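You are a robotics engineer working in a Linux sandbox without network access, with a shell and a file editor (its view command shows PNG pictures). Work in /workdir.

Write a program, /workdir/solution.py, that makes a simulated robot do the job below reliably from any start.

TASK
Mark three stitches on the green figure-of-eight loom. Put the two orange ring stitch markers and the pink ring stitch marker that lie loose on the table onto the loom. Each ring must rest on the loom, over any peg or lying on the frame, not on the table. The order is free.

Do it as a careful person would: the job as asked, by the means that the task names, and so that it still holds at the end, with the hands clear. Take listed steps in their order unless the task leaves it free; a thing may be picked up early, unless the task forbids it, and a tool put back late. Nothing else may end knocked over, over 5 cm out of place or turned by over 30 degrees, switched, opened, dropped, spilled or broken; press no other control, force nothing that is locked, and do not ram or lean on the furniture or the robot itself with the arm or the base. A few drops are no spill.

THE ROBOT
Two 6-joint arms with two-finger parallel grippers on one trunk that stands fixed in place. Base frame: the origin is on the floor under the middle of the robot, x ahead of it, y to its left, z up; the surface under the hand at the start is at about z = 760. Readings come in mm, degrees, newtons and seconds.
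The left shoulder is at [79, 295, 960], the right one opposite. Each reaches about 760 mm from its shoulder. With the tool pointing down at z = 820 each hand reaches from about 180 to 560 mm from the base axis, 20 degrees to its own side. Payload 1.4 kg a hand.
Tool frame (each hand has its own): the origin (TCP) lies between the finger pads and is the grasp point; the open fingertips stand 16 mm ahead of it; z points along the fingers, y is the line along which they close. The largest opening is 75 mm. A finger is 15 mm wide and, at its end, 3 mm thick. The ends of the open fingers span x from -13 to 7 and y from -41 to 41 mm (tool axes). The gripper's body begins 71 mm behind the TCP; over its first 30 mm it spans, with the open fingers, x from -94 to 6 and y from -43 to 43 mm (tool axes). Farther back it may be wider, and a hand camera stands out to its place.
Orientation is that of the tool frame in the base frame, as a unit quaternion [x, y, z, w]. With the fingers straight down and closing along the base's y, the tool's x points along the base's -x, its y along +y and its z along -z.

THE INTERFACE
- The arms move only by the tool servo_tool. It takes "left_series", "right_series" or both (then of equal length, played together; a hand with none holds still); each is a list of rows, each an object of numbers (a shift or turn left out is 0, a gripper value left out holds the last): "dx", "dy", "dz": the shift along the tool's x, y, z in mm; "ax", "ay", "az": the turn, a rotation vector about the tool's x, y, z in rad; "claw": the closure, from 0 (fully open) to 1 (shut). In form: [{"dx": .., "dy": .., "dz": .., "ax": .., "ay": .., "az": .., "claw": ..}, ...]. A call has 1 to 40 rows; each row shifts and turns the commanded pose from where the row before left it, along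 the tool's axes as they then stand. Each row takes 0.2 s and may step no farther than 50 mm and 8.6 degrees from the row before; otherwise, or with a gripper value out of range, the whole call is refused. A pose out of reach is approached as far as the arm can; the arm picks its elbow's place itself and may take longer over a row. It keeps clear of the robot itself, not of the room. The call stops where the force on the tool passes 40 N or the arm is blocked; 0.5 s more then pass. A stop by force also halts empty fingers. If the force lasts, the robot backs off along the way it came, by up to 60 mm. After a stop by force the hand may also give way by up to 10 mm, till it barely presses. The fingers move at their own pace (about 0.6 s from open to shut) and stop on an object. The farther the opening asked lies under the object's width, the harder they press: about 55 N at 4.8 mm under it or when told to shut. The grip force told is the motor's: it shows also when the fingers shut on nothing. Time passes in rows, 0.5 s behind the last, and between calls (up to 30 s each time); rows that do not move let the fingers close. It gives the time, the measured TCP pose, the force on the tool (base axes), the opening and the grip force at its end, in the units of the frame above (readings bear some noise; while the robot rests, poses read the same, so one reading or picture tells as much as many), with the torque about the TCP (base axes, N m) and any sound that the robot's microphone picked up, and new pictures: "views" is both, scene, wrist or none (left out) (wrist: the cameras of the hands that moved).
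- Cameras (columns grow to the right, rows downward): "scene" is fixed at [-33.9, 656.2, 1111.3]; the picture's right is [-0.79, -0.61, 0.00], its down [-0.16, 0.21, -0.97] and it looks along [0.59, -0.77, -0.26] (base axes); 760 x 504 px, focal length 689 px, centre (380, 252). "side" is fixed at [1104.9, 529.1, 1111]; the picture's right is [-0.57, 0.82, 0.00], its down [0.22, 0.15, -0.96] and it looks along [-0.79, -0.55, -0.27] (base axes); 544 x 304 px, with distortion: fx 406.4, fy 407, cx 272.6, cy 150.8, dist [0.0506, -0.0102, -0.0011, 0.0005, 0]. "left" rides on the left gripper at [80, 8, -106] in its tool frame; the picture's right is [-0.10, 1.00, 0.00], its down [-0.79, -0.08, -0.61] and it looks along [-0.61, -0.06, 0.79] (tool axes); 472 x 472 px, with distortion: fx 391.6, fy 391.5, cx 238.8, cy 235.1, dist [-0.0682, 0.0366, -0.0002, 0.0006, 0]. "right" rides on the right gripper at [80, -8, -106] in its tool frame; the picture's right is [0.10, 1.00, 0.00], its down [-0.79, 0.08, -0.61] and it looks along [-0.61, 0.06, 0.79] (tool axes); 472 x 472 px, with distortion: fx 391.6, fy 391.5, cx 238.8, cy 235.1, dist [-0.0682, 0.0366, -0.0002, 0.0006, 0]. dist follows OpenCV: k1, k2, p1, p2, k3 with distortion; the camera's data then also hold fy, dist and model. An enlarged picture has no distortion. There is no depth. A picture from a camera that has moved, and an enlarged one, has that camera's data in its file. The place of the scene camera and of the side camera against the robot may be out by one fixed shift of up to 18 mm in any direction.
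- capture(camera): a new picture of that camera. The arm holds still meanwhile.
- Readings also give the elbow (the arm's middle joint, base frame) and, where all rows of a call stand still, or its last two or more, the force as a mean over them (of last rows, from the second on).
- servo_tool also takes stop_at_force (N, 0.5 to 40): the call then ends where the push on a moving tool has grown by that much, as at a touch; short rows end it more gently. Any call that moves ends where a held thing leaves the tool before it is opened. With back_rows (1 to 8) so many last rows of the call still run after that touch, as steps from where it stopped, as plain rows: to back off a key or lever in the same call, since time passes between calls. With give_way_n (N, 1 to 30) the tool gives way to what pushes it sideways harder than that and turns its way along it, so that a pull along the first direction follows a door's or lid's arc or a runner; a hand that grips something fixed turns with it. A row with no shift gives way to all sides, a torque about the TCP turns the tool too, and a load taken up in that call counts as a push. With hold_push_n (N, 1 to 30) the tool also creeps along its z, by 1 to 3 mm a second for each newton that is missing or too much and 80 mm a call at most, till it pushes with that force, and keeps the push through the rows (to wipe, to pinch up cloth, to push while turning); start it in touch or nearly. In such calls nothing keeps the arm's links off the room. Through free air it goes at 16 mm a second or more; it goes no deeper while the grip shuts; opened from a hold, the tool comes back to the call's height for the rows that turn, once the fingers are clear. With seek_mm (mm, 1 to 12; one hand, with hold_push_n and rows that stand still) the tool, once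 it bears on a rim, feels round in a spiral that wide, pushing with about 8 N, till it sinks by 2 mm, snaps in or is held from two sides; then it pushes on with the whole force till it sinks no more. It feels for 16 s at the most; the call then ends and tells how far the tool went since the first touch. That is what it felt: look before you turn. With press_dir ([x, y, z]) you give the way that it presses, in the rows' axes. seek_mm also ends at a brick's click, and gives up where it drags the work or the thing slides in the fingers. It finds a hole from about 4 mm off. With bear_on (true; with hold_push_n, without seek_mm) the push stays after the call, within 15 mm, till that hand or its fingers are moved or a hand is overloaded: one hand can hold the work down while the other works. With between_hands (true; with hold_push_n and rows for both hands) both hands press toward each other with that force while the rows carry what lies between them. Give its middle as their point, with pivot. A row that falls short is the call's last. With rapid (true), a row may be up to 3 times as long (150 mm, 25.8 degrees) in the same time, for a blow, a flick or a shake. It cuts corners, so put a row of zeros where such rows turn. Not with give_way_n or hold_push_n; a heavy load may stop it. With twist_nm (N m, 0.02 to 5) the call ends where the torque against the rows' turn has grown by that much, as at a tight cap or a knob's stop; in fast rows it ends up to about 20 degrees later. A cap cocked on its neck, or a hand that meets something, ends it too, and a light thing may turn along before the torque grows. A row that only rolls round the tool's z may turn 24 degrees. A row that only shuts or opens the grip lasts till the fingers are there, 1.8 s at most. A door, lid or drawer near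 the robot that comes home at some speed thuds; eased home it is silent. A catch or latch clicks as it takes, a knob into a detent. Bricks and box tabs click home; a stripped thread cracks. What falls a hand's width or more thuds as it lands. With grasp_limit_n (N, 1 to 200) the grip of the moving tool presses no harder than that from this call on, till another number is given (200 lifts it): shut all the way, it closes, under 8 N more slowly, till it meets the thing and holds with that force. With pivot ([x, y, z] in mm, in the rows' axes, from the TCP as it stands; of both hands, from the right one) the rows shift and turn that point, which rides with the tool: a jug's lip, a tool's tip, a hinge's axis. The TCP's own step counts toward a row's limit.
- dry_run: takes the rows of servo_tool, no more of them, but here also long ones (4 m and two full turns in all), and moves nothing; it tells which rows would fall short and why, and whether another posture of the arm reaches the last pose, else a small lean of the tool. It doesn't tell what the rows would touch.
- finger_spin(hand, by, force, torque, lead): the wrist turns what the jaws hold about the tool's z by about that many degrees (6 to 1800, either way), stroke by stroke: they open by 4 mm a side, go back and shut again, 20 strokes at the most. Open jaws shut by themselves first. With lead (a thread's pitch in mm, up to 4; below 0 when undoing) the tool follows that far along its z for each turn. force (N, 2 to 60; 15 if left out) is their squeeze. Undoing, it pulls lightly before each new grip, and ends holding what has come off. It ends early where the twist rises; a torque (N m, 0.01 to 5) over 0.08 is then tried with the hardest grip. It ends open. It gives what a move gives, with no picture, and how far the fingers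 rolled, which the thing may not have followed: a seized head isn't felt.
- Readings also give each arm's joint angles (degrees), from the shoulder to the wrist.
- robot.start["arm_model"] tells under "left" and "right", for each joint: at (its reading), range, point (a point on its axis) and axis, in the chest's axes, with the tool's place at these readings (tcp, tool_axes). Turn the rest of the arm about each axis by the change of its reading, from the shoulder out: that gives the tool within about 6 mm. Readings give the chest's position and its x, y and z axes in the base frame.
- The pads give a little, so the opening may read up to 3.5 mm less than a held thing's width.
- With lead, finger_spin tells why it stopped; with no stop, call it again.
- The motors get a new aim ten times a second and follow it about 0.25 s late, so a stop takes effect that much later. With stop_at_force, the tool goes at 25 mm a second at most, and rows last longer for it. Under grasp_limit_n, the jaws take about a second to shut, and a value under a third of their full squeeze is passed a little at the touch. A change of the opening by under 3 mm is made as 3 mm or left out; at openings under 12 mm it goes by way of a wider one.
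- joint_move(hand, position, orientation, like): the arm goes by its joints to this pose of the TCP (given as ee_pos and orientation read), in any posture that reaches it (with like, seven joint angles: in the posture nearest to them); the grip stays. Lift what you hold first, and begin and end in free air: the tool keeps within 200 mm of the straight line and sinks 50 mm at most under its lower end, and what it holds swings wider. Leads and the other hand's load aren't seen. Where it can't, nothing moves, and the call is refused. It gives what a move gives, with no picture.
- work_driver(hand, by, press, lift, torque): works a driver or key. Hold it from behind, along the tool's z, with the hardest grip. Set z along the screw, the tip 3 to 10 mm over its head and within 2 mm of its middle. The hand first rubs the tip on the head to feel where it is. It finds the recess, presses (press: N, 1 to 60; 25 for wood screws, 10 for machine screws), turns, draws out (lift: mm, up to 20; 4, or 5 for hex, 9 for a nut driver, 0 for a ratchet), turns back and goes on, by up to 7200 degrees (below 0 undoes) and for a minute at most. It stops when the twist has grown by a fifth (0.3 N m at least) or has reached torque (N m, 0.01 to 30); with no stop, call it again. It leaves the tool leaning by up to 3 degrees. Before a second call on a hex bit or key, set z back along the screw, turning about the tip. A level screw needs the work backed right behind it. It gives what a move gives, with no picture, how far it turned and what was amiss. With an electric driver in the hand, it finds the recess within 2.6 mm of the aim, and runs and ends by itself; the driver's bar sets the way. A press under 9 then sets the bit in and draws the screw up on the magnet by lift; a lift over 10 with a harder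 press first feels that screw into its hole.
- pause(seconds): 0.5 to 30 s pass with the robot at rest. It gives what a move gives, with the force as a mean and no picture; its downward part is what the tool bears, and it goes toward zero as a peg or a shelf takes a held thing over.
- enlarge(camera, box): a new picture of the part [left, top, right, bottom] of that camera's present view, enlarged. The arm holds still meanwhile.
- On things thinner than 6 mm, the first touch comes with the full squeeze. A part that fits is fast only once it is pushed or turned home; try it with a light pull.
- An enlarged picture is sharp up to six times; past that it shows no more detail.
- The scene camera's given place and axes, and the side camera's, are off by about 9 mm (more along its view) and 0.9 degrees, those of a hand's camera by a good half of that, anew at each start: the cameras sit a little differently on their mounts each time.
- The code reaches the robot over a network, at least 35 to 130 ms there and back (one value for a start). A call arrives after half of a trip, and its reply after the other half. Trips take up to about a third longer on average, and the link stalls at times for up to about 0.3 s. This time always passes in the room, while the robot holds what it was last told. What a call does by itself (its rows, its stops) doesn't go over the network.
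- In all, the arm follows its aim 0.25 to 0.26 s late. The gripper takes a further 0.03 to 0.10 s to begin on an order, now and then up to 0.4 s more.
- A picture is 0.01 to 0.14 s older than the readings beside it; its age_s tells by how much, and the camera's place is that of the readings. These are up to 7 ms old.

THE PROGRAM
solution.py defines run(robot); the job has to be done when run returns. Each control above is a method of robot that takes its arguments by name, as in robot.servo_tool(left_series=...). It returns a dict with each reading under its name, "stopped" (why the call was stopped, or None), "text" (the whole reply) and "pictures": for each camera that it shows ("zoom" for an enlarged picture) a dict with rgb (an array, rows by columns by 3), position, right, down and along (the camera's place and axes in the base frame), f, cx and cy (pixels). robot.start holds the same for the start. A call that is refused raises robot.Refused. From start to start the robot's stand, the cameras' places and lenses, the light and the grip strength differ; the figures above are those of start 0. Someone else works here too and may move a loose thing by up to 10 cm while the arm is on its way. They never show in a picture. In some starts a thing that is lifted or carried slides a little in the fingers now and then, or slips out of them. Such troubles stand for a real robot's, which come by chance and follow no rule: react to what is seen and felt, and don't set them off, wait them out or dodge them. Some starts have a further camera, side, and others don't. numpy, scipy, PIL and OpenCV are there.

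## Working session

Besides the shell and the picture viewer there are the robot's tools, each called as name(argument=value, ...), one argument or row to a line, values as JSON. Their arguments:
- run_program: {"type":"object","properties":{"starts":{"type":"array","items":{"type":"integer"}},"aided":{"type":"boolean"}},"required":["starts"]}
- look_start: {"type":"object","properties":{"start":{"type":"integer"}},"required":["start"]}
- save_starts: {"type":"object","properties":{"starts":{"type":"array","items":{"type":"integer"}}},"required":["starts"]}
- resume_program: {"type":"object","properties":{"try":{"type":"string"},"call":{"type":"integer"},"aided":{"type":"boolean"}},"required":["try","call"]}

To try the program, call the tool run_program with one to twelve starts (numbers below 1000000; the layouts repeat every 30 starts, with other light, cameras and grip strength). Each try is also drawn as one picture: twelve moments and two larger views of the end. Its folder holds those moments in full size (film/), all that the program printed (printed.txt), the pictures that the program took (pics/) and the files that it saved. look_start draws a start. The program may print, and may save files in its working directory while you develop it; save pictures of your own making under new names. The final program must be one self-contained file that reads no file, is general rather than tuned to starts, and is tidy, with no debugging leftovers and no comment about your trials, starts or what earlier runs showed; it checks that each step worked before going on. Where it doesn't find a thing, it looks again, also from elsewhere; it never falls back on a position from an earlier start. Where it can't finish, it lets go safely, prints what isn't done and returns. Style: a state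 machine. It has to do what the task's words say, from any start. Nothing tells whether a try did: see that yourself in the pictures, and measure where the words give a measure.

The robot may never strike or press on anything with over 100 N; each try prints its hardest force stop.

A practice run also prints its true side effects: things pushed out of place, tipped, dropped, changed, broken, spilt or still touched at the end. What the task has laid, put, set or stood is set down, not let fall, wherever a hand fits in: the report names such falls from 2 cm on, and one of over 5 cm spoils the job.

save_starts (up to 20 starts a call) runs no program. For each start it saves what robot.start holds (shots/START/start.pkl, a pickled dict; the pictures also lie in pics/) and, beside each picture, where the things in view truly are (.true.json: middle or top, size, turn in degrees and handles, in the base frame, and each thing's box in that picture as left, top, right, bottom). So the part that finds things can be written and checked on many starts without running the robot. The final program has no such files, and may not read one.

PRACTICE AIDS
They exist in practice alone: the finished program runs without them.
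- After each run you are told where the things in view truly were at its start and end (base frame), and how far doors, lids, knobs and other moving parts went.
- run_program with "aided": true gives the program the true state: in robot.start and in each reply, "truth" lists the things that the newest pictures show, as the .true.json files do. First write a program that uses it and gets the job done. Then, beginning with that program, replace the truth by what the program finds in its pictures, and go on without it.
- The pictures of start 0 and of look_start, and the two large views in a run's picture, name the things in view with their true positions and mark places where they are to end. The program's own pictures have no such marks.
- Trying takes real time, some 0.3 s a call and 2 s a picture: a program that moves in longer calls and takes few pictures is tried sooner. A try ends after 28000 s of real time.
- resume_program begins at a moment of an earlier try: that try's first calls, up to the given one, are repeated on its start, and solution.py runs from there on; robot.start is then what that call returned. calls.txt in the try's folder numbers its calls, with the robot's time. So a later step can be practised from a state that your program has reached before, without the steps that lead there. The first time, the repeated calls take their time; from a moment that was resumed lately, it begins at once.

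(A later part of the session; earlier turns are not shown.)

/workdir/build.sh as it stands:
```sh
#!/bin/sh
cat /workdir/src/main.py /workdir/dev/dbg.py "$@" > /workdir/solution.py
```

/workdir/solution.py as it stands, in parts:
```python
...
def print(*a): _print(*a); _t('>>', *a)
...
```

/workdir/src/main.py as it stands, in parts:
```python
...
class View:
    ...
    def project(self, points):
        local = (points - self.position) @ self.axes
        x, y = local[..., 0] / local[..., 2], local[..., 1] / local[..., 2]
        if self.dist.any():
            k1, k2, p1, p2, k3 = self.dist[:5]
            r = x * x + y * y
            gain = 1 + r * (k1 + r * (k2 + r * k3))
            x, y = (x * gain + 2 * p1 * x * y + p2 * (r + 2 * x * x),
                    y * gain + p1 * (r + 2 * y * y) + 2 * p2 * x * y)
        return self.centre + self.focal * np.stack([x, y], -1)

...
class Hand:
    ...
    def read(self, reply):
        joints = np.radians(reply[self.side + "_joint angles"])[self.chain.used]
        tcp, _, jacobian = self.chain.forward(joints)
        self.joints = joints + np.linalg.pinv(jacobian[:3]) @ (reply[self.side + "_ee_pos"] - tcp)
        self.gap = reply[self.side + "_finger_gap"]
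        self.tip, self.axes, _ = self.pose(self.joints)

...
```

run_program(
  starts=[8,10,11,13],
  aided=true,
)

```text
start 8: the program ran to its end; ended at 254 s after 233 calls; force stops 0; side effects: none; picture: runs/026_start8/film.png
truly, at the start (base frame, mm): ring stitch marker middle [456.0, 81.0, 761.0], turned -135.0 degrees; serpentine knitting loom middle [527.0, -28.0, 777.0], turned -155.0 degrees; ring stitch marker middle [392.0, 18.0, 761.0], turned -135.0 degrees; ring stitch marker middle [424.0, 50.0, 761.0], turned -135.0 degrees; oval stitch marker middle [404.0, -309.0, 761.0], turned -138.0 degrees; coil stitch marker middle [404.0, -310.0, 761.0], turned -135.0 degrees; ring stitch marker middle [361.0, -339.0, 761.0], turned -135.0 degrees; knitted swatch middle [340.0, -499.0, 765.0], its own corners [[334.0, -359.0, 765.0], [204.0, -493.0, 765.0], [344.0, -631.0, 765.0], [475.0, -497.0, 765.0]], 100% lying open
truly, at the end (base frame, mm): ring stitch marker middle [419.0, -42.0, 772.0], turned -131.0 degrees; serpentine knitting loom middle [534.0, -40.0, 777.0], turned -152.0 degrees; ring stitch marker middle [390.0, -62.0, 772.0], turned -119.0 degrees; ring stitch marker middle [366.0, -87.0, 772.0], turned -136.0 degrees; ring stitch marker middle [361.0, -339.0, 761.0], turned -135.0 degrees; knitted swatch middle [340.0, -499.0, 765.0], its own corners [[334.0, -359.0, 765.0], [204.0, -493.0, 765.0], [344.0, -631.0, 765.0], [475.0, -497.0, 765.0]], 100% lying open; coil stitch marker middle [404.0, -310.0, 761.0], turned -135.0 degrees; oval stitch marker middle [404.0, -309.0, 761.0], turned -138.0 degrees; yarn scale middle [188.0, -661.0, 769.0], turned -135.0 degrees; spot key middle [556.0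, -526.0, 773.0], slid to -0.0 (shut 0.0, open 1.0); lamp remote middle [580.0, -513.0, 766.0], turned -154.0 degrees; coil stitch marker middle [434.0, -33.0, 772.0], turned -152.0 degrees
truly, parts that move: spot key slides from 0 (shut) to 1 (open) mm: -0 at the start, -0 to -0 on the way, -0 at the end
0 on the loom, 3 to fetch
DROP out 11.7 along 0.2
the ring has left the fingers
0 on the loom, 3 to fetch
0 on the loom, 3 to fetch
easing the loom away from a ring
0 on the loom, 3 to fetch
DROP out 9.2 along -0.1
the ring has left the fingers
0 on the loom, 3 to fetch
0 on the loom, 3 to fetch
easing the loom away from a ring
0 on the loom, 3 to fetch
pink ring set down over a peg
1 on the loom, 2 to fetch
orange ring set down over a peg
2 on the loom, 1 to fetch
orange ring set down over a peg
3 on the loom, 0 to fetch
done: all three ring markers rest on the loom
calls 233 pics 116 t 254.0

start 10: the program ran to its end; ended at 925 s after 730 calls; force stops 0; side effects: ring marker was dropped, not set down; ring stitch marker was let fall 74 cm into its place; picture: runs/026_start10/film.png
truly, at the start (base frame, mm): ring stitch marker middle [421.0, 46.0, 761.0], turned -135.0 degrees; serpentine knitting loom middle [491.0, -64.0, 777.0], turned -155.0 degrees; ring stitch marker middle [357.0, -18.0, 761.0], turned -135.0 degrees; ring stitch marker middle [389.0, 14.0, 761.0], turned -135.0 degrees; coil stitch marker middle [392.0, -51.0, 772.0], turned -155.0 degrees; oval stitch marker middle [369.0, -345.0, 761.0], turned -138.0 degrees; coil stitch marker middle [369.0, -345.0, 761.0], turned -135.0 degrees; ring stitch marker middle [325.0, -375.0, 761.0], turned -135.0 degrees; knitted swatch middle [305.0, -535.0, 765.0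], its own corners [[298.0, -394.0, 765.0], [168.0, -528.0, 765.0], [309.0, -666.0, 765.0], [439.0, -533.0, 765.0]], 100% lying open
truly, at the end (base frame, mm): ring stitch marker middle [385.0, -74.0, 772.0], turned -128.0 degrees; serpentine knitting loom middle [499.0, -74.0, 777.0], turned -152.0 degrees; ring stitch marker middle [145.0, 116.0, 47.0], turned 37.0 degrees; ring stitch marker middle [369.0, -85.0, 772.0], turned -123.0 degrees; ring stitch marker middle [325.0, -375.0, 761.0], turned -135.0 degrees; coil stitch marker middle [369.0, -345.0, 761.0], turned -135.0 degrees; oval stitch marker middle [369.0, -345.0, 761.0], turned -138.0 degrees; knitted swatch middle [305.0, -535.0, 765.0], its own corners [[298.0, -394.0, 765.0], [168.0, -528.0, 765.0], [309.0, -666.0, 765.0], [439.0, -533.0, 765.0]], 100% lying open; lamp key middle [541.0, -552.0, 773.0], slid to -0.0 (shut 0.0, open 1.0); lamp remote middle [545.0, -549.0, 766.0], turned -154.0 degrees; yarn scale middle [152.0, -696.0, 769.0], turned -135.0 degrees
truly, parts that move: lamp key slides from 0 (shut) to 1 (open) mm: -0 at the start, -0 to -0 on the way, -0 at the end; spot key slides from 0 (shut) to 1 (open) mm: -0 at the start, -0 to -0 on the way, -0 at the end
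0 on the loom, 3 to fetch
DROP out 7.3 along 0.8
the ring has left the fingers
0 on the loom, 3 to fetch
0 on the loom, 3 to fetch
easing the loom away from a ring
0 on the loom, 3 to fetch
0 on the loom, 3 to fetch
easing the loom away from a ring
0 on the loom, 3 to fetch
missed the ring: the fingers are 0.0 mm apart
0 on the loom, 3 to fetch
DROP out 7.5 along -6.6
the ring has left the fingers
0 on the loom, 2 to fetch
orange ring set down over a peg
1 on the loom, 1 to fetch
orange ring set down over a peg
solution.py:110: RuntimeWarning: overflow encountered in cast
  pixels = pixels.astype(np.float32)
2 on the loom, 0 to fetch
changing to the right hand
2 on the loom, 0 to fetch
changing to the left hand
2 on the loom, 0 to fetch
changing to the right hand
2 on the loom, 0 to fetch
changing to the left hand
2 on the loom, 0 to fetch
not done: 1 pink ring marker(s) not on the loom
calls 730 pics 478 t 925.0

start 11: the program ran to its end; ended at 283 s after 259 calls; force stops 0; side effects: none; picture: runs/026_start11/film.png
truly, at the start (base frame, mm): ring stitch marker middle [456.0, 81.0, 761.0], turned -135.0 degrees; serpentine knitting loom middle [527.0, -28.0, 777.0], turned -155.0 degrees; ring stitch marker middle [392.0, 18.0, 761.0], turned -135.0 degrees; ring stitch marker middle [424.0, 50.0, 761.0], turned -135.0 degrees; coil stitch marker middle [427.0, -15.0, 772.0], turned -155.0 degrees; oval stitch marker middle [404.0, -309.0, 761.0], turned -138.0 degrees; coil stitch marker middle [404.0, -310.0, 761.0], turned -135.0 degrees
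truly, at the end (base frame, mm): ring stitch marker middle [420.0, -35.0, 772.0], turned -129.0 degrees; serpentine knitting loom middle [535.0, -34.0, 777.0], turned -152.0 degrees; ring stitch marker middle [392.0, -56.0, 772.0], turned -167.0 degrees; ring stitch marker middle [367.0, -80.0, 772.0], turned -135.0 degrees; ring stitch marker middle [361.0, -339.0, 761.0], turned -135.0 degrees; knitted swatch middle [340.0, -499.0, 765.0], its own corners [[334.0, -359.0, 765.0], [204.0, -493.0, 765.0], [344.0, -631.0, 765.0], [475.0, -497.0, 765.0]], 100% lying open; coil stitch marker middle [404.0, -310.0, 761.0], turned -135.0 degrees; oval stitch marker middle [404.0, -309.0, 761.0], turned -138.0 degrees; yarn scale middle [188.0, -661.0, 769.0], turned -135.0 degrees; spot key middle [556.0, -526.0, 773.0], slid to -0.0 (shut 0.0, open 1.0); lamp key middle [576.0, -516.0, 773.0], slid to -0.0 (shut 0.0, open 1.0); lamp remote middle [580.0, -513.0, 766.0], turned -154.0 degrees; coil stitch marker middle [435.0, -26.0, 772.0], turned -152.0 degrees
truly, parts that move: spot key slides from 0 (shut) to 1 (open) mm: -0 at the start, -0 to -0 on the way, -0 at the end; lamp key slides from 0 (shut) to 1 (open) mm: -0 at the start, -0 to -0 on the way, -0 at the end
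0 on the loom, 3 to fetch
DROP out 14.7 along 2.7
the ring has left the fingers
0 on the loom, 3 to fetch
DROP out 14.4 along 5.6
the ring has left the fingers
0 on the loom, 3 to fetch
0 on the loom, 3 to fetch
easing the loom away from a ring
0 on the loom, 3 to fetch
pink ring set down over a peg
1 on the loom, 2 to fetch
orange ring set down over a peg
2 on the loom, 1 to fetch
the ring has left the fingers
2 on the loom, 1 to fetch
2 on the loom, 1 to fetch
orange ring set down over a peg
3 on the loom, 0 to fetch
done: all three ring markers rest on the loom
calls 259 pics 130 t 282.7

start 13: the program ran to its end; ended at 222 s after 203 calls; force stops 0; side effects: none; picture: runs/026_start13/film.png
truly, at the start (base frame, mm): ring stitch marker middle [421.0, 46.0, 761.0], turned -135.0 degrees; serpentine knitting loom middle [491.0, -64.0, 777.0], turned -155.0 degrees; ring stitch marker middle [357.0, -18.0, 761.0], turned -135.0 degrees; ring stitch marker middle [389.0, 14.0, 761.0], turned -135.0 degrees; coil stitch marker middle [392.0, -51.0, 772.0], turned -155.0 degrees; ring stitch marker middle [325.0, -375.0, 761.0], turned -135.0 degrees; knitted swatch middle [305.0, -535.0, 765.0], its own corners [[298.0, -395.0, 765.0], [168.0, -528.0, 765.0], [309.0, -666.0, 765.0], [439.0, -533.0, 765.0]], 100% lying open
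truly, at the end (base frame, mm): ring stitch marker middle [380.0, -70.0, 772.0], turned -66.0 degrees; serpentine knitting loom middle [496.0, -72.0, 777.0], turned -153.0 degrees; ring stitch marker middle [366.0, -81.0, 772.0], turned 166.0 degrees; ring stitch marker middle [353.0, -93.0, 772.0], turned -134.0 degrees; ring stitch marker middle [325.0, -375.0, 761.0], turned -135.0 degrees; coil stitch marker middle [369.0, -345.0, 761.0], turned -135.0 degrees; oval stitch marker middle [368.0, -345.0, 761.0], turned -138.0 degrees; knitted swatch middle [305.0, -535.0, 765.0], its own corners [[298.0, -395.0, 765.0], [168.0, -528.0, 765.0], [309.0, -666.0, 765.0], [439.0, -533.0, 765.0]], 100% lying open; spot key middle [521.0, -561.0, 773.0], slid to -0.0 (shut 0.0, open 1.0); lamp key middle [541.0, -552.0, 773.0], slid to -0.0 (shut 0.0, open 1.0); lamp remote middle [545.0, -549.0, 766.0], turned -155.0 degrees; yarn scale middle [152.0, -697.0, 769.0], turned -135.0 degrees; coil stitch marker middle [397.0, -63.0, 772.0], turned -153.0 degrees
truly, parts that move: spot key slides from 0 (shut) to 1 (open) mm: -0 at the start, -0 to -0 on the way, -0 at the end; lamp key slides from 0 (shut) to 1 (open) mm: -0 at the start, -0 to -0 on the way, -0 at the end
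0 on the loom, 3 to fetch
DROP out 7.0 along -6.3
the ring has left the fingers
0 on the loom, 3 to fetch
DROP out 15.5 along 4.9
the ring has left the fingers
0 on the loom, 3 to fetch
0 on the loom, 3 to fetch
easing the loom away from a ring
0 on the loom, 3 to fetch
pink ring set down over a peg
1 on the loom, 2 to fetch
orange ring set down over a peg
2 on the loom, 1 to fetch
orange ring set down over a peg
3 on the loom, 0 to fetch
done: all three ring markers rest on the loom
calls 203 pics 99 t 221.8
```

```bash
cd /workdir && grep -B22 -A12 "missed the ring" runs/026_start10/trace.txt | grep -E "#[0-9]+ ring|plan:|grip|>>|^grasp" | cut -c1-190; grep -A14 "DROP out 7.5" runs/026_start10/trace.txt | grep -E "#[0-9]+ |grip" | cut -c1-190; python - <<'E'
s=open('/workdir/src/main.py').read()
a="""        x, y = local[..., 0] / local[..., 2], local[..., 1] / local[..., 2]
"""
b="""        depth = np.maximum(local[..., 2], 1.0)
        x, y = local[..., 0] / depth, local[..., 1] / depth
"""
assert s.count(a)==1
open('/workdir/src/main.py','w').write(s.replace(a,b))
E
```

```text
   plan: [373.46 -52.34 763.15] None None []
   plan: [373.46 -52.34 763.15] (array([364.72, -90.27, 794.43]), 34, 0, np.False_) (34, 19, 0) [([375.0, -117.0], 186, np.False_), ([365.0, -90.0], 21, np.False_), ([380.0, -80.0], 31, np.F
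   grip 19 -> 20.6 0.1
   #57 ring [372.56 -53.59 764.33] rel [ 0.99  0.29 48.11] n [-0.09  0.4 ] cover 1.00+0.00 pink green 0.00 0.00 [375, -49, 761, 180]
   #58 ring [370.97 -54.34 763.61] rel [ 1.    0.87 20.22] n [-0.04 -0.07] cover 0.99+0.00 pink green 0.00 0.00 [375, -49, 761, 180]
   #59 ring [370.44 -55.08 763.45] rel [ 0.62 -0.29  7.62] n [-0.02 -0.11] cover 1.00+0.00 pink green 0.00 0.00 [375, -49, 761, 180]
   #60 ring [370.26 -55.2  763.53] rel [ 0.05 -2.34  1.27] n [0.5  0.74] cover 1.00+0.00 pink green 0.00 0.00 [375, -49, 761, 180]
   #61 ring [370.97 -55.66 764.22] rel [0.34 0.32 0.47] n [ 0.52 -0.42] cover 1.00+0.00 pink green 0.00 0.00 [375, -49, 761, 180]
grasp call 112 table 763.5 lean [2.07 2.57 0.  ]
   #62 ring [370.76 -55.38 763.43] rel [0.43 0.36 0.36] n [0.73 0.18] cover 1.00+0.00 pink green 0.00 0.00 [375, -49, 761, 180]
   grip 0 -> 0.0 1.9
>> missed the ring: the fingers are 0.0 mm apart
   grip 22.0 -> 22.0 0.1
   grip 75.0 -> 74.8 0.0
   #64 ring [384.67   9.88 763.89] rel [-26.35  10.21 104.95] n [-0.63 -0.23] cover 1.00+0.00 orange green 0.00 0.00 
   #65 ring [360.11 -58.77 763.53] rel [ 33.18 -32.68 104.84] n [-0.6   0.01] cover 1.00+0.00 pink green 0.00 0.00 
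   #66 ring [417.86  42.4  763.22] rel [-70.78  19.12 105.79] n [-0.3 -0.2] cover 1.00+0.00 orange green 0.00 0.00 
>> 0 on the loom, 3 to fetch
   grip 17 -> 17.0 0.1
   grip 0 -> 0.0 10.0
   grip 22.0 -> 22.0 0.0
   grip 75.0 -> 74.8 0.0
   #74 ring [386.51  10.11 763.27] rel [-37.11  14.42 105.51] n [-0.17 -0.29] cover 1.00+0.00 orange green 0.00 0.00 [389, 14, 761, 0]
   #75 ring [418.45  42.05 763.15] rel [-82.22  15.55 105.73] n [-0.17 -0.1 ] cover 1.00+0.00 orange green 0.00 0.00 [421, 46, 761, 0]
```

```bash
cd /workdir && python - <<'E'
import ast,re,collections
s=open('src/main.py').read();t=ast.parse(s)
names=collections.Counter(re.findall(r'[A-Za-z_]\w*',s))
defs=[n.name for n in ast.walk(t) if isinstance(n,(ast.FunctionDef,ast.ClassDef))]+[n.id for n in ast.walk(t) if isinstance(n,ast.Name) and isinstance(n.ctx,ast.Store)]+[n.attr for n in ast.walk(t) if isinstance(n,ast.Attribute) and isinstance(n.ctx,ast.Store)]+[a.asname or a.name for n in ast.walk(t) if isinstance(n,(ast.Import,ast.ImportFrom)) for a in n.names]
print('used once:',[d for d in set(defs) if names[d]<2]); print('long:',[i for i,l in enumerate(s.split('\n'),1) if len(l)>120], 'lines',s.count('\n'))
print(re.findall(r'open\(|pickle|truth|TODO|debug',s))
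E
cp src/main.py solution.py && md5sum solution.py
```

```text
used once: []
long: [] lines 1152
[]
b83a87a52f854e92c2872f6dc71339c4  solution.py
```

run_program(
  starts=[100,101,102,103,104,105,106,107,108,109,110,111],
)

```text
start 100: the program ran to its end; ended at 144 s after 133 calls; force stops 0; side effects: none; picture: runs/027_start100/film.png
truly, at the start (base frame, mm): ring stitch marker middle [421.0, 46.0, 761.0], turned -135.0 degrees; serpentine knitting loom middle [491.0, -64.0, 777.0], turned -155.0 degrees; ring stitch marker middle [357.0, -18.0, 761.0], turned -135.0 degrees; ring stitch marker middle [389.0, 14.0, 761.0], turned -135.0 degrees; coil stitch marker middle [392.0, -51.0, 772.0], turned -155.0 degrees; oval stitch marker middle [368.0, -345.0, 761.0], turned -138.0 degrees; coil stitch marker middle [369.0, -345.0, 761.0], turned -135.0 degrees; knitted swatch middle [305.0, -535.0, 765.0], its own corners [[298.0, -395.0, 765.0], [168.0, -528.0, 765.0], [309.0, -666.0, 765.0], [439.0, -533.0, 765.0]], 100% lying open
truly, at the end (base frame, mm): ring stitch marker middle [361.0, -68.0, 772.0], turned -55.0 degrees; serpentine knitting loom middle [491.0, -64.0, 777.0], turned -155.0 degrees; ring stitch marker middle [375.0, -60.0, 772.0], turned -128.0 degrees; ring stitch marker middle [347.0, -79.0, 772.0], turned -122.0 degrees; ring stitch marker middle [325.0, -375.0, 761.0], turned -135.0 degrees; coil stitch marker middle [369.0, -345.0, 761.0], turned -135.0 degrees; oval stitch marker middle [368.0, -345.0, 761.0], turned -138.0 degrees; knitted swatch middle [305.0, -535.0, 765.0], its own corners [[298.0, -395.0, 765.0], [168.0, -528.0, 765.0], [309.0, -666.0, 765.0], [439.0, -533.0,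 765.0]], 100% lying open; lamp key middle [541.0, -552.0, 773.0], slid to -0.0 (shut 0.0, open 1.0); lamp remote middle [545.0, -549.0, 766.0], turned -155.0 degrees; yarn scale middle [152.0, -697.0, 769.0], turned -135.0 degrees; coil stitch marker middle [392.0, -51.0, 772.0], turned -155.0 degrees
truly, parts that move: lamp key slides from 0 (shut) to 1 (open) mm: -0 at the start, -0 to -0 on the way, -0 at the end
0 on the loom, 3 to fetch
pink ring set down over a peg
1 on the loom, 2 to fetch
orange ring set down over a peg
2 on the loom, 1 to fetch
orange ring set down over a peg
3 on the loom, 0 to fetch
done: all three ring markers rest on the loom

start 101: the program ran to its end; ended at 137 s after 129 calls; force stops 0; side effects: none; picture: runs/027_start101/film.png
truly, at the start (base frame, mm): ring stitch marker middle [456.0, 81.0, 761.0], turned -135.0 degrees; serpentine knitting loom middle [527.0, -28.0, 777.0], turned -155.0 degrees; ring stitch marker middle [392.0, 18.0, 761.0], turned -135.0 degrees; ring stitch marker middle [424.0, 50.0, 761.0], turned -135.0 degrees; coil stitch marker middle [427.0, -15.0, 772.0], turned -155.0 degrees; oval stitch marker middle [404.0, -309.0, 761.0], turned -138.0 degrees; coil stitch marker middle [404.0, -310.0, 761.0], turned -135.0 degrees; ring stitch marker middle [361.0, -339.0, 761.0], turned -135.0 degrees; knitted swatch middle [340.0, -499.0, 765.0], its own corners [[334.0, -359.0, 765.0], [204.0, -493.0, 765.0], [344.0, -631.0, 765.0], [475.0, -497.0, 765.0]], 100% lying open
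truly, at the end (base frame, mm): ring stitch marker middle [395.0, -34.0, 772.0], turned -67.0 degrees; serpentine knitting loom middle [527.0, -29.0, 777.0], turned -155.0 degrees; ring stitch marker middle [411.0, -22.0, 772.0], turned -112.0 degrees; ring stitch marker middle [383.0, -45.0, 772.0], turned -119.0 degrees; ring stitch marker middle [361.0, -339.0, 761.0], turned -135.0 degrees; knitted swatch middle [340.0, -499.0, 765.0], its own corners [[334.0, -359.0, 765.0], [204.0, -493.0, 765.0], [344.0, -631.0, 765.0], [475.0, -497.0, 765.0]], 100% lying open; oval stitch marker middle [404.0, -309.0, 761.0], turned -138.0 degrees; yarn scale middle [188.0, -661.0, 769.0], turned -135.0 degrees; yarn scale tare button middle [88.0, -639.0, 779.0], slid to -0.0 (shut 0.0, open 2.0); spot key middle [556.0, -526.0, 773.0], slid to -0.0 (shut 0.0, open 1.0); lamp key middle [576.0, -516.0, 773.0], slid to -0.0 (shut 0.0, open 1.0); lamp remote middle [580.0, -513.0, 766.0], turned -154.0 degrees
truly, parts that move: yarn scale tare button slides from 0 (shut) to 2 (open) mm: -0 at the start, -0 to -0 on the way, -0 at the end; spot key slides from 0 (shut) to 1 (open) mm: -0 at the start, -0 to -0 on the way, -0 at the end; lamp key slides from 0 (shut) to 1 (open) mm: -0 at the start, -0 to -0 on the way, -0 at the end
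0 on the loom, 3 to fetch
the ring has left the fingers
1 on the loom, 2 to fetch
orange ring set down over a peg
2 on the loom, 1 to fetch
orange ring set down over a peg
3 on the loom, 0 to fetch
done: all three ring markers rest on the loom

start 102: the program ran to its end; ended at 135 s after 126 calls; force stops 0; side effects: none; picture: runs/027_start102/film.png
truly, at the start (base frame, mm): ring stitch marker middle [421.0, 117.0, 761.0], turned -135.0 degrees; serpentine knitting loom middle [491.0, 7.0, 777.0], turned -155.0 degrees; ring stitch marker middle [357.0, 53.0, 761.0], turned -135.0 degrees; ring stitch marker middle [389.0, 85.0, 761.0], turned -135.0 degrees; coil stitch marker middle [392.0, 20.0, 772.0], turned -155.0 degrees; oval stitch marker middle [369.0, -274.0, 761.0], turned -138.0 degrees
truly, at the end (base frame, mm): ring stitch marker middle [361.0, 2.0, 772.0], turned -77.0 degrees; serpentine knitting loom middle [491.0, 7.0, 777.0], turned -155.0 degrees; ring stitch marker middle [375.0, 12.0, 772.0], turned -134.0 degrees; ring stitch marker middle [347.0, -8.0, 772.0], turned -134.0 degrees; knitted swatch middle [305.0, -464.0, 765.0], its own corners [[298.0, -324.0, 765.0], [168.0, -457.0, 765.0], [309.0, -596.0, 765.0], [439.0, -462.0, 765.0]], 100% lying open; ring stitch marker middle [325.0, -304.0, 761.0], turned -135.0 degrees; coil stitch marker middle [369.0, -275.0, 761.0], turned -135.0 degrees; oval stitch marker middle [369.0, -274.0, 761.0], turned -138.0 degrees; yarn scale middle [152.0, -626.0, 769.0], turned -135.0 degrees; spot key middle [521.0, -490.0, 773.0], slid to -0.0 (shut 0.0, open 1.0); lamp key middle [541.0, -481.0, 773.0], slid to -0.0 (shut 0.0, open 1.0); lamp remote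 middle [545.0, -478.0, 766.0], turned -154.0 degrees; yarn cake middle [315.0, -753.0, 788.0], turned 100.0 degrees; coil stitch marker middle [392.0, 20.0, 772.0], turned -155.0 degrees
truly, parts that move: spot key slides from 0 (shut) to 1 (open) mm: -0 at the start, -0 to -0 on the way, -0 at the end; lamp key slides from 0 (shut) to 1 (open) mm: -0 at the start, -0 to -0 on the way, -0 at the end
0 on the loom, 3 to fetch
pink ring set down over a peg
1 on the loom, 2 to fetch
orange ring set down over a peg
2 on the loom, 1 to fetch
orange ring set down over a peg
3 on the loom, 0 to fetch
done: all three ring markers rest on the loom

start 103: the program ran to its end; ended at 155 s after 135 calls; force stops 0; side effects: none; picture: runs/027_start103/film.png
truly, at the start (base frame, mm): ring stitch marker middle [421.0, 46.0, 761.0], turned -135.0 degrees; serpentine knitting loom middle [491.0, -64.0, 777.0], turned -155.0 degrees; ring stitch marker middle [357.0, -18.0, 761.0], turned -135.0 degrees; ring stitch marker middle [389.0, 14.0, 761.0], turned -135.0 degrees; coil stitch marker middle [392.0, -51.0, 772.0], turned -155.0 degrees; knitted swatch middle [305.0, -535.0, 765.0], its own corners [[298.0, -395.0, 765.0], [168.0, -528.0, 765.0], [309.0, -666.0, 765.0], [439.0, -533.0, 765.0]], 100% lying open
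truly, at the end (base frame, mm): ring stitch marker middle [322.0, -101.0, 772.0], turned -45.0 degrees; serpentine knitting loom middle [491.0, -64.0, 777.0], turned -155.0 degrees; ring stitch marker middle [376.0, -61.0, 772.0], turned -129.0 degrees; ring stitch marker middle [347.0, -78.0, 772.0], turned -134.0 degrees; ring stitch marker middle [325.0, -375.0, 761.0], turned -135.0 degrees; coil stitch marker middle [369.0, -345.0, 761.0], turned -135.0 degrees; oval stitch marker middle [368.0, -345.0, 761.0], turned -138.0 degrees; knitted swatch middle [305.0, -535.0, 765.0], its own corners [[298.0, -395.0, 765.0], [168.0, -528.0, 765.0], [309.0, -666.0, 765.0], [439.0, -533.0, 765.0]], 100% lying open; spot key middle [521.0, -561.0, 773.0], slid to -0.0 (shut 0.0, open 1.0); lamp key middle [541.0, -552.0, 773.0], slid to -0.0 (shut 0.0, open 1.0); lamp remote middle [545.0, -549.0, 766.0], turned -155.0 degrees; yarn scale middle [152.0, -697.0, 769.0], turned -135.0 degrees; coil stitch marker middle [392.0, -51.0, 772.0], turned -155.0 degrees
truly, parts that move: spot key slides from 0 (shut) to 1 (open) mm: -0 at the start, -0 to -0 on the way, -0 at the end; lamp key slides from 0 (shut) to 1 (open) mm: -0 at the start, -0 to -0 on the way, -0 at the end
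0 on the loom, 3 to fetch
the ring has left the fingers
1 on the loom, 2 to fetch
orange ring set down over a peg
2 on the loom, 1 to fetch
orange ring set down over a peg
3 on the loom, 0 to fetch
done: all three ring markers rest on the loom

start 104: the program ran to its end; ended at 162 s after 144 calls; force stops 0; side effects: none; picture: runs/027_start104/film.png
truly, at the start (base frame, mm): ring stitch marker middle [456.0, 81.0, 761.0], turned -135.0 degrees; serpentine knitting loom middle [527.0, -29.0, 777.0], turned -155.0 degrees; ring stitch marker middle [392.0, 18.0, 761.0], turned -135.0 degrees; ring stitch marker middle [424.0, 49.0, 761.0], turned -135.0 degrees; oval stitch marker middle [404.0, -309.0, 761.0], turned -138.0 degrees; coil stitch marker middle [404.0, -310.0, 761.0], turned -135.0 degrees; knitted swatch middle [340.0, -499.0, 765.0], its own corners [[334.0, -359.0, 765.0], [203.0, -493.0, 765.0], [344.0, -631.0, 765.0], [475.0, -497.0, 765.0]], 100% lying open
truly, at the end (base frame, mm): ring stitch marker middle [356.0, -65.0, 772.0], turned -68.0 degrees; serpentine knitting loom middle [527.0, -29.0, 777.0], turned -155.0 degrees; ring stitch marker middle [411.0, -24.0, 772.0], turned -127.0 degrees; ring stitch marker middle [383.0, -44.0, 772.0], turned -120.0 degrees; ring stitch marker middle [361.0, -339.0, 761.0], turned -135.0 degrees; knitted swatch middle [340.0, -499.0, 765.0], its own corners [[334.0, -359.0, 765.0], [203.0, -493.0, 765.0], [344.0, -631.0, 765.0], [475.0, -497.0, 765.0]], 100% lying open; coil stitch marker middle [404.0, -310.0, 761.0], turned -135.0 degrees; oval stitch marker middle [404.0, -309.0, 761.0], turned -138.0 degrees; yarn scale middle [187.0, -661.0, 769.0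], turned -135.0 degrees; spot key middle [556.0, -526.0, 773.0], slid to -0.0 (shut 0.0, open 1.0); lamp key middle [576.0, -516.0, 773.0], slid to -0.0 (shut 0.0, open 1.0); lamp remote middle [580.0, -513.0, 766.0], turned -155.0 degrees; coil stitch marker middle [427.0, -16.0, 772.0], turned -155.0 degrees
truly, parts that move: spot key slides from 0 (shut) to 1 (open) mm: -0 at the start, -0 to -0 on the way, -0 at the end; lamp key slides from 0 (shut) to 1 (open) mm: -0 at the start, -0 to -0 on the way, -0 at the end
0 on the loom, 3 to fetch
pink ring set down over a peg
1 on the loom, 2 to fetch
orange ring set down over a peg
2 on the loom, 1 to fetch
orange ring set down over a peg
3 on the loom, 0 to fetch
done: all three ring markers rest on the loom

start 105: the program ran to its end; ended at 168 s after 149 calls; force stops 0; side effects: none; picture: runs/027_start105/film.png
truly, at the start (base frame, mm): ring stitch marker middle [421.0, 117.0, 761.0], turned -135.0 degrees; serpentine knitting loom middle [491.0, 7.0, 777.0], turned -155.0 degrees; ring stitch marker middle [357.0, 53.0, 761.0], turned -135.0 degrees; ring stitch marker middle [389.0, 85.0, 761.0], turned -135.0 degrees; coil stitch marker middle [392.0, 20.0, 772.0], turned -155.0 degrees; oval stitch marker middle [368.0, -274.0, 761.0], turned -138.0 degrees; coil stitch marker middle [369.0, -275.0, 761.0], turned -135.0 degrees; knitted swatch middle [305.0, -464.0, 765.0], its own corners [[298.0, -324.0, 765.0], [168.0, -457.0, 765.0], [309.0, -596.0, 765.0], [439.0, -462.0, 765.0]], 100% lying open
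truly, at the end (base frame, mm): ring stitch marker middle [363.0, 1.0, 772.0], turned -85.0 degrees; serpentine knitting loom middle [491.0, 7.0, 777.0], turned -155.0 degrees; ring stitch marker middle [375.0, 11.0, 772.0], turned -151.0 degrees; ring stitch marker middle [346.0, -8.0, 772.0], turned -133.0 degrees; knitted swatch middle [305.0, -464.0, 765.0], its own corners [[298.0, -324.0, 765.0], [168.0, -457.0, 765.0], [309.0, -596.0, 765.0], [439.0, -462.0, 765.0]], 100% lying open; ring stitch marker middle [325.0, -304.0, 761.0], turned -135.0 degrees; coil stitch marker middle [369.0, -275.0, 761.0], turned -135.0 degrees; oval stitch marker middle [368.0, -274.0, 761.0], turned -138.0 degrees; spot key middle [521.0, -491.0, 773.0], slid to -0.0 (shut 0.0, open 1.0); yarn scale middle [152.0, -626.0, 769.0], turned -135.0 degrees; lamp key middle [541.0, -481.0, 773.0], slid to -0.0 (shut 0.0, open 1.0); lamp remote middle [545.0, -478.0, 766.0], turned -155.0 degrees; yarn cake middle [315.0, -753.0, 788.0], turned 100.0 degrees; coil stitch marker middle [392.0, 20.0, 772.0], turned -155.0 degrees
truly, parts that move: spot key slides from 0 (shut) to 1 (open) mm: -0 at the start, -0 to -0 on the way, -0 at the end; lamp key slides from 0 (shut) to 1 (open) mm: -0 at the start, -0 to -0 on the way, -0 at the end
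0 on the loom, 3 to fetch
the ring has left the fingers
0 on the loom, 3 to fetch
pink ring set down over a peg
1 on the loom, 2 to fetch
orange ring set down over a peg
2 on the loom, 1 to fetch
orange ring set down over a peg
3 on the loom, 0 to fetch
done: all three ring markers rest on the loom

start 106: the program ran to its end; ended at 153 s after 134 calls; force stops 0; side effects: none; picture: runs/027_start106/film.png
truly, at the start (base frame, mm): ring stitch marker middle [421.0, 46.0, 761.0], turned -135.0 degrees; serpentine knitting loom middle [491.0, -64.0, 777.0], turned -155.0 degrees; ring stitch marker middle [357.0, -18.0, 761.0], turned -135.0 degrees; ring stitch marker middle [389.0, 14.0, 761.0], turned -135.0 degrees; coil stitch marker middle [392.0, -51.0, 772.0], turned -155.0 degrees
truly, at the end (base frame, mm): ring stitch marker middle [334.0, -90.0, 772.0], turned -30.0 degrees; serpentine knitting loom middle [491.0, -64.0, 777.0], turned -155.0 degrees; ring stitch marker middle [359.0, -68.0, 772.0], turned -133.0 degrees; ring stitch marker middle [377.0, -60.0, 772.0], turned -131.0 degrees; ring stitch marker middle [325.0, -375.0, 761.0], turned -135.0 degrees; coil stitch marker middle [369.0, -345.0, 761.0], turned -135.0 degrees; oval stitch marker middle [368.0, -345.0, 761.0], turned -138.0 degrees; knitted swatch middle [305.0, -535.0, 765.0], its own corners [[298.0, -395.0, 765.0], [168.0, -528.0, 765.0], [309.0, -666.0, 765.0], [439.0, -533.0, 765.0]], 100% lying open; spot key middle [521.0, -561.0, 773.0], slid to -0.0 (shut 0.0, open 1.0); lamp key middle [541.0, -552.0, 773.0], slid to -0.0 (shut 0.0, open 1.0); lamp remote middle [545.0, -549.0, 766.0], turned -155.0 degrees; yarn scale middle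 [152.0, -697.0, 769.0], turned -135.0 degrees; coil stitch marker middle [392.0, -51.0, 772.0], turned -155.0 degrees
truly, parts that move: spot key slides from 0 (shut) to 1 (open) mm: -0 at the start, -0 to -0 on the way, -0 at the end; lamp key slides from 0 (shut) to 1 (open) mm: -0 at the start, -0 to -0 on the way, -0 at the end
0 on the loom, 3 to fetch
pink ring set down over a peg
1 on the loom, 2 to fetch
orange ring set down over a peg
2 on the loom, 1 to fetch
orange ring set down over a peg
3 on the loom, 0 to fetch
done: all three ring markers rest on the loom

start 107: the program ran to its end; ended at 143 s after 138 calls; force stops 0; side effects: none; picture: runs/027_start107/film.png
truly, at the start (base frame, mm): ring stitch marker middle [456.0, 81.0, 761.0], turned -135.0 degrees; serpentine knitting loom middle [527.0, -28.0, 777.0], turned -155.0 degrees; ring stitch marker middle [392.0, 18.0, 761.0], turned -135.0 degrees; ring stitch marker middle [424.0, 50.0, 761.0], turned -135.0 degrees; coil stitch marker middle [427.0, -15.0, 772.0], turned -155.0 degrees; oval stitch marker middle [404.0, -309.0, 761.0], turned -138.0 degrees; coil stitch marker middle [404.0, -310.0, 761.0], turned -135.0 degrees; knitted swatch middle [340.0, -499.0, 765.0], its own corners [[334.0, -359.0, 765.0], [204.0, -493.0, 765.0], [344.0, -631.0, 765.0], [475.0, -497.0, 765.0]], 100% lying open
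truly, at the end (base frame, mm): ring stitch marker middle [346.0, -79.0, 772.0], turned -123.0 degrees; serpentine knitting loom middle [527.0, -28.0, 777.0], turned -155.0 degrees; ring stitch marker middle [396.0, -34.0, 772.0], turned -126.0 degrees; ring stitch marker middle [369.0, -54.0, 772.0], turned -132.0 degrees; ring stitch marker middle [361.0, -339.0, 761.0], turned -135.0 degrees; knitted swatch middle [340.0, -499.0, 765.0], its own corners [[334.0, -359.0, 765.0], [204.0, -493.0, 765.0], [344.0, -631.0, 765.0], [475.0, -497.0, 765.0]], 100% lying open; coil stitch marker middle [404.0, -310.0, 761.0], turned -135.0 degrees; oval stitch marker middle [404.0, -309.0, 761.0], turned -138.0 degrees; yarn scale middle [188.0, -661.0, 769.0], turned -135.0 degrees; spot key middle [556.0, -526.0, 773.0], slid to -0.0 (shut 0.0, open 1.0); lamp key middle [576.0, -516.0, 773.0], slid to -0.0 (shut 0.0, open 1.0); lamp remote middle [580.0, -513.0, 766.0], turned -154.0 degrees; coil stitch marker middle [427.0, -15.0, 772.0], turned -155.0 degrees
truly, parts that move: spot key slides from 0 (shut) to 1 (open) mm: -0 at the start, -0 to -0 on the way, -0 at the end; lamp key slides from 0 (shut) to 1 (open) mm: -0 at the start, -0 to -0 on the way, -0 at the end
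0 on the loom, 3 to fetch
pink ring set down over a peg
1 on the loom, 2 to fetch
orange ring set down over a peg
2 on the loom, 1 to fetch
orange ring set down over a peg
3 on the loom, 0 to fetch
done: all three ring markers rest on the loom

start 108: the program ran to its end; ended at 131 s after 124 calls; force stops 0; side effects: none; picture: runs/027_start108/film.png
truly, at the start (base frame, mm): ring stitch marker middle [421.0, 117.0, 761.0], turned -135.0 degrees; serpentine knitting loom middle [491.0, 7.0, 777.0], turned -155.0 degrees; ring stitch marker middle [357.0, 53.0, 761.0], turned -135.0 degrees; ring stitch marker middle [389.0, 85.0, 761.0], turned -135.0 degrees; coil stitch marker middle [392.0, 20.0, 772.0], turned -155.0 degrees; oval stitch marker middle [369.0, -274.0, 761.0], turned -138.0 degrees; coil stitch marker middle [369.0, -275.0, 761.0], turned -135.0 degrees
truly, at the end (base frame, mm): ring stitch marker middle [361.0, 3.0, 772.0], turned -130.0 degrees; serpentine knitting loom middle [491.0, 7.0, 777.0], turned -155.0 degrees; ring stitch marker middle [375.0, 12.0, 772.0], turned -130.0 degrees; ring stitch marker middle [348.0, -8.0, 772.0], turned -133.0 degrees; knitted swatch middle [305.0, -464.0, 765.0], its own corners [[298.0, -324.0, 765.0], [168.0, -457.0, 765.0], [309.0, -596.0, 765.0], [439.0, -462.0, 765.0]], 100% lying open; ring stitch marker middle [325.0, -304.0, 761.0], turned -135.0 degrees; coil stitch marker middle [369.0, -275.0, 761.0], turned -135.0 degrees; oval stitch marker middle [369.0, -274.0, 761.0], turned -138.0 degrees; yarn scale middle [152.0, -626.0, 769.0], turned -135.0 degrees; spot key middle [521.0, -490.0, 773.0], slid to -0.0 (shut 0.0, open 1.0); lamp key middle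 [541.0, -481.0, 773.0], slid to -0.0 (shut 0.0, open 1.0); lamp remote middle [545.0, -478.0, 766.0], turned -154.0 degrees; yarn cake middle [315.0, -753.0, 788.0], turned 100.0 degrees; coil stitch marker middle [392.0, 20.0, 772.0], turned -155.0 degrees
truly, parts that move: spot key slides from 0 (shut) to 1 (open) mm: -0 at the start, -0 to -0 on the way, -0 at the end; lamp key slides from 0 (shut) to 1 (open) mm: -0 at the start, -0 to -0 on the way, -0 at the end
0 on the loom, 3 to fetch
pink ring set down over a peg
1 on the loom, 2 to fetch
orange ring set down over a peg
2 on the loom, 1 to fetch
orange ring set down over a peg
3 on the loom, 0 to fetch
done: all three ring markers rest on the loom

start 109: the program ran to its end; ended at 135 s after 126 calls; force stops 0; side effects: none; picture: runs/027_start109/film.png
truly, at the start (base frame, mm): ring stitch marker middle [421.0, 46.0, 761.0], turned -135.0 degrees; serpentine knitting loom middle [491.0, -64.0, 777.0], turned -155.0 degrees; ring stitch marker middle [357.0, -18.0, 761.0], turned -135.0 degrees; ring stitch marker middle [389.0, 14.0, 761.0], turned -135.0 degrees; coil stitch marker middle [392.0, -51.0, 772.0], turned -155.0 degrees; coil stitch marker middle [369.0, -345.0, 761.0], turned -135.0 degrees; oval stitch marker middle [368.0, -345.0, 761.0], turned -138.0 degrees; knitted swatch middle [305.0, -535.0, 765.0], its own corners [[298.0, -395.0, 765.0], [168.0, -528.0, 765.0], [309.0, -666.0, 765.0], [439.0, -533.0, 765.0]], 100% lying open; lamp remote middle [545.0, -549.0, 766.0], turned -155.0 degrees
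truly, at the end (base frame, mm): ring stitch marker middle [361.0, -69.0, 772.0], turned -78.0 degrees; serpentine knitting loom middle [491.0, -64.0, 777.0], turned -155.0 degrees; ring stitch marker middle [376.0, -61.0, 772.0], turned -133.0 degrees; ring stitch marker middle [348.0, -79.0, 772.0], turned -121.0 degrees; ring stitch marker middle [325.0, -375.0, 761.0], turned -135.0 degrees; coil stitch marker middle [369.0, -345.0, 761.0], turned -135.0 degrees; oval stitch marker middle [368.0, -345.0, 761.0], turned -138.0 degrees; knitted swatch middle [305.0, -535.0, 765.0], its own corners [[298.0, -395.0, 765.0], [168.0, -528.0, 765.0], [309.0, -666.0, 765.0], [439.0, -533.0, 765.0]], 100% lying open; spot key middle [521.0, -561.0, 773.0], slid to -0.0 (shut 0.0, open 1.0); lamp key middle [541.0, -552.0, 773.0], slid to -0.0 (shut 0.0, open 1.0); lamp remote middle [545.0, -549.0, 766.0], turned -155.0 degrees; yarn scale middle [152.0, -697.0, 769.0], turned -135.0 degrees; coil stitch marker middle [392.0, -51.0, 772.0], turned -155.0 degrees
truly, parts that move: spot key slides from 0 (shut) to 1 (open) mm: -0 at the start, -0 to -0 on the way, -0 at the end; lamp key slides from 0 (shut) to 1 (open) mm: -0 at the start, -0 to -0 on the way, -0 at the end
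0 on the loom, 3 to fetch
pink ring set down over a peg
1 on the loom, 2 to fetch
orange ring set down over a peg
2 on the loom, 1 to fetch
orange ring set down over a peg
3 on the loom, 0 to fetch
done: all three ring markers rest on the loom

start 110: the program ran to its end; ended at 173 s after 162 calls; force stops 0; side effects: none; picture: runs/027_start110/film.png
truly, at the start (base frame, mm): ring stitch marker middle [456.0, 81.0, 761.0], turned -135.0 degrees; serpentine knitting loom middle [527.0, -28.0, 777.0], turned -155.0 degrees; ring stitch marker middle [392.0, 18.0, 761.0], turned -135.0 degrees; ring stitch marker middle [424.0, 50.0, 761.0], turned -135.0 degrees; coil stitch marker middle [427.0, -15.0, 772.0], turned -155.0 degrees; oval stitch marker middle [404.0, -309.0, 761.0], turned -138.0 degrees; coil stitch marker middle [404.0, -310.0, 761.0], turned -135.0 degrees; ring stitch marker middle [361.0, -339.0, 761.0], turned -135.0 degrees; knitted swatch middle [340.0, -499.0, 765.0], its own corners [[334.0, -359.0, 765.0], [204.0, -493.0, 765.0], [344.0, -631.0, 765.0], [475.0, -497.0, 765.0]], 100% lying open
truly, at the end (base frame, mm): ring stitch marker middle [370.0, -55.0, 772.0], turned 137.0 degrees; serpentine knitting loom middle [527.0, -28.0, 777.0], turned -155.0 degrees; ring stitch marker middle [394.0, -32.0, 772.0], turned -129.0 degrees; ring stitch marker middle [410.0, -23.0, 772.0], turned -133.0 degrees; ring stitch marker middle [361.0, -339.0, 761.0], turned -135.0 degrees; knitted swatch middle [340.0, -499.0, 765.0], its own corners [[334.0, -359.0, 765.0], [204.0, -493.0, 765.0], [344.0, -631.0, 765.0], [475.0, -497.0, 765.0]], 100% lying open; coil stitch marker middle [404.0, -310.0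, 761.0], turned -135.0 degrees; oval stitch marker middle [404.0, -309.0, 761.0], turned -138.0 degrees; yarn scale middle [188.0, -661.0, 769.0], turned -135.0 degrees; spot key middle [556.0, -526.0, 773.0], slid to -0.0 (shut 0.0, open 1.0); lamp key middle [576.0, -516.0, 773.0], slid to -0.0 (shut 0.0, open 1.0); lamp remote middle [580.0, -513.0, 766.0], turned -154.0 degrees; coil stitch marker middle [427.0, -15.0, 772.0], turned -155.0 degrees
truly, parts that move: spot key slides from 0 (shut) to 1 (open) mm: -0 at the start, -0 to -0 on the way, -0 at the end; lamp key slides from 0 (shut) to 1 (open) mm: -0 at the start, -0 to -0 on the way, -0 at the end
0 on the loom, 3 to fetch
pink ring set down over a peg
1 on the loom, 2 to fetch
orange ring set down over a peg
2 on the loom, 1 to fetch
the ring has left the fingers
2 on the loom, 1 to fetch
2 on the loom, 1 to fetch
orange ring set down over a peg
3 on the loom, 0 to fetch
done: all three ring markers rest on the loom

start 111: the program ran to its end; ended at 148 s after 131 calls; force stops 0; side effects: none; picture: runs/027_start111/film.png
truly, at the start (base frame, mm): ring stitch marker middle [421.0, 117.0, 761.0], turned -135.0 degrees; serpentine knitting loom middle [491.0, 7.0, 777.0], turned -155.0 degrees; ring stitch marker middle [357.0, 53.0, 761.0], turned -135.0 degrees; ring stitch marker middle [389.0, 85.0, 761.0], turned -135.0 degrees; coil stitch marker middle [392.0, 20.0, 772.0], turned -155.0 degrees
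truly, at the end (base frame, mm): ring stitch marker middle [361.0, 2.0, 772.0], turned -66.0 degrees; serpentine knitting loom middle [491.0, 7.0, 777.0], turned -155.0 degrees; ring stitch marker middle [376.0, 11.0, 772.0], turned -127.0 degrees; ring stitch marker middle [346.0, -8.0, 772.0], turned -135.0 degrees; knitted swatch middle [305.0, -464.0, 765.0], its own corners [[298.0, -324.0, 765.0], [168.0, -457.0, 765.0], [309.0, -596.0, 765.0], [439.0, -462.0, 765.0]], 100% lying open; ring stitch marker middle [325.0, -304.0, 761.0], turned -135.0 degrees; coil stitch marker middle [369.0, -275.0, 761.0], turned -135.0 degrees; oval stitch marker middle [369.0, -274.0, 761.0], turned -138.0 degrees; yarn scale middle [152.0, -626.0, 769.0], turned -135.0 degrees; spot key middle [521.0, -490.0, 773.0], slid to -0.0 (shut 0.0, open 1.0); lamp key middle [541.0, -481.0, 773.0], slid to -0.0 (shut 0.0, open 1.0); lamp remote middle [545.0, -478.0, 766.0], turned -154.0 degrees; yarn cake middle [315.0, -753.0, 788.0], turned 100.0 degrees; coil stitch marker middle [392.0, 20.0, 772.0], turned -155.0 degrees
truly, parts that move: spot key slides from 0 (shut) to 1 (open) mm: -0 at the start, -0 to -0 on the way, -0 at the end; lamp key slides from 0 (shut) to 1 (open) mm: -0 at the start, -0 to -0 on the way, -0 at the end
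0 on the loom, 3 to fetch
pink ring set down over a peg
1 on the loom, 2 to fetch
orange ring set down over a peg
2 on the loom, 1 to fetch
orange ring set down over a peg
3 on the loom, 0 to fetch
done: all three ring markers rest on the loom
```

```bash
cd /workdir && md5sum solution.py src/main.py runs/027_start1{00,11}/solution.py && python - <<'E'
import glob,cv2,numpy as np
ims=[]
for run in sorted(glob.glob('runs/027_start*')):
    f=[p for p in sorted(glob.glob(run+'/pics/*.png')) if p.endswith('_left.png')][-1]
    im=cv2.imread(f);b,g,r=cv2.split(im.astype(np.float32))
    green=cv2.blur((((g-b)/(g+b+20)>0.18)&(g>r*0.95)).astype(np.float32),(15,15))>0.35
    ys,xs=np.nonzero(((r-g)/(r+g+30)>0.13)&green)
    x,y=(int(np.clip(np.median(v),85,387)) for v in(xs,ys))
    im=cv2.resize(im[y-85:y+85,x-85:x+85],(330,330),interpolation=cv2.INTER_CUBIC)
    cv2.putText(im,run[-3:],(3,20),0,0.7,(0,255,255),2);ims.append(im)
cv2.imwrite('view/final.png',np.vstack([np.hstack(ims[i:i+4]) for i in(0,4,8)]))
E
```

```text
b83a87a52f854e92c2872f6dc71339c4  solution.py
b83a87a52f854e92c2872f6dc71339c4  src/main.py
b83a87a52f854e92c2872f6dc71339c4  runs/027_start100/solution.py
b83a87a52f854e92c2872f6dc71339c4  runs/027_start111/solution.py
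```

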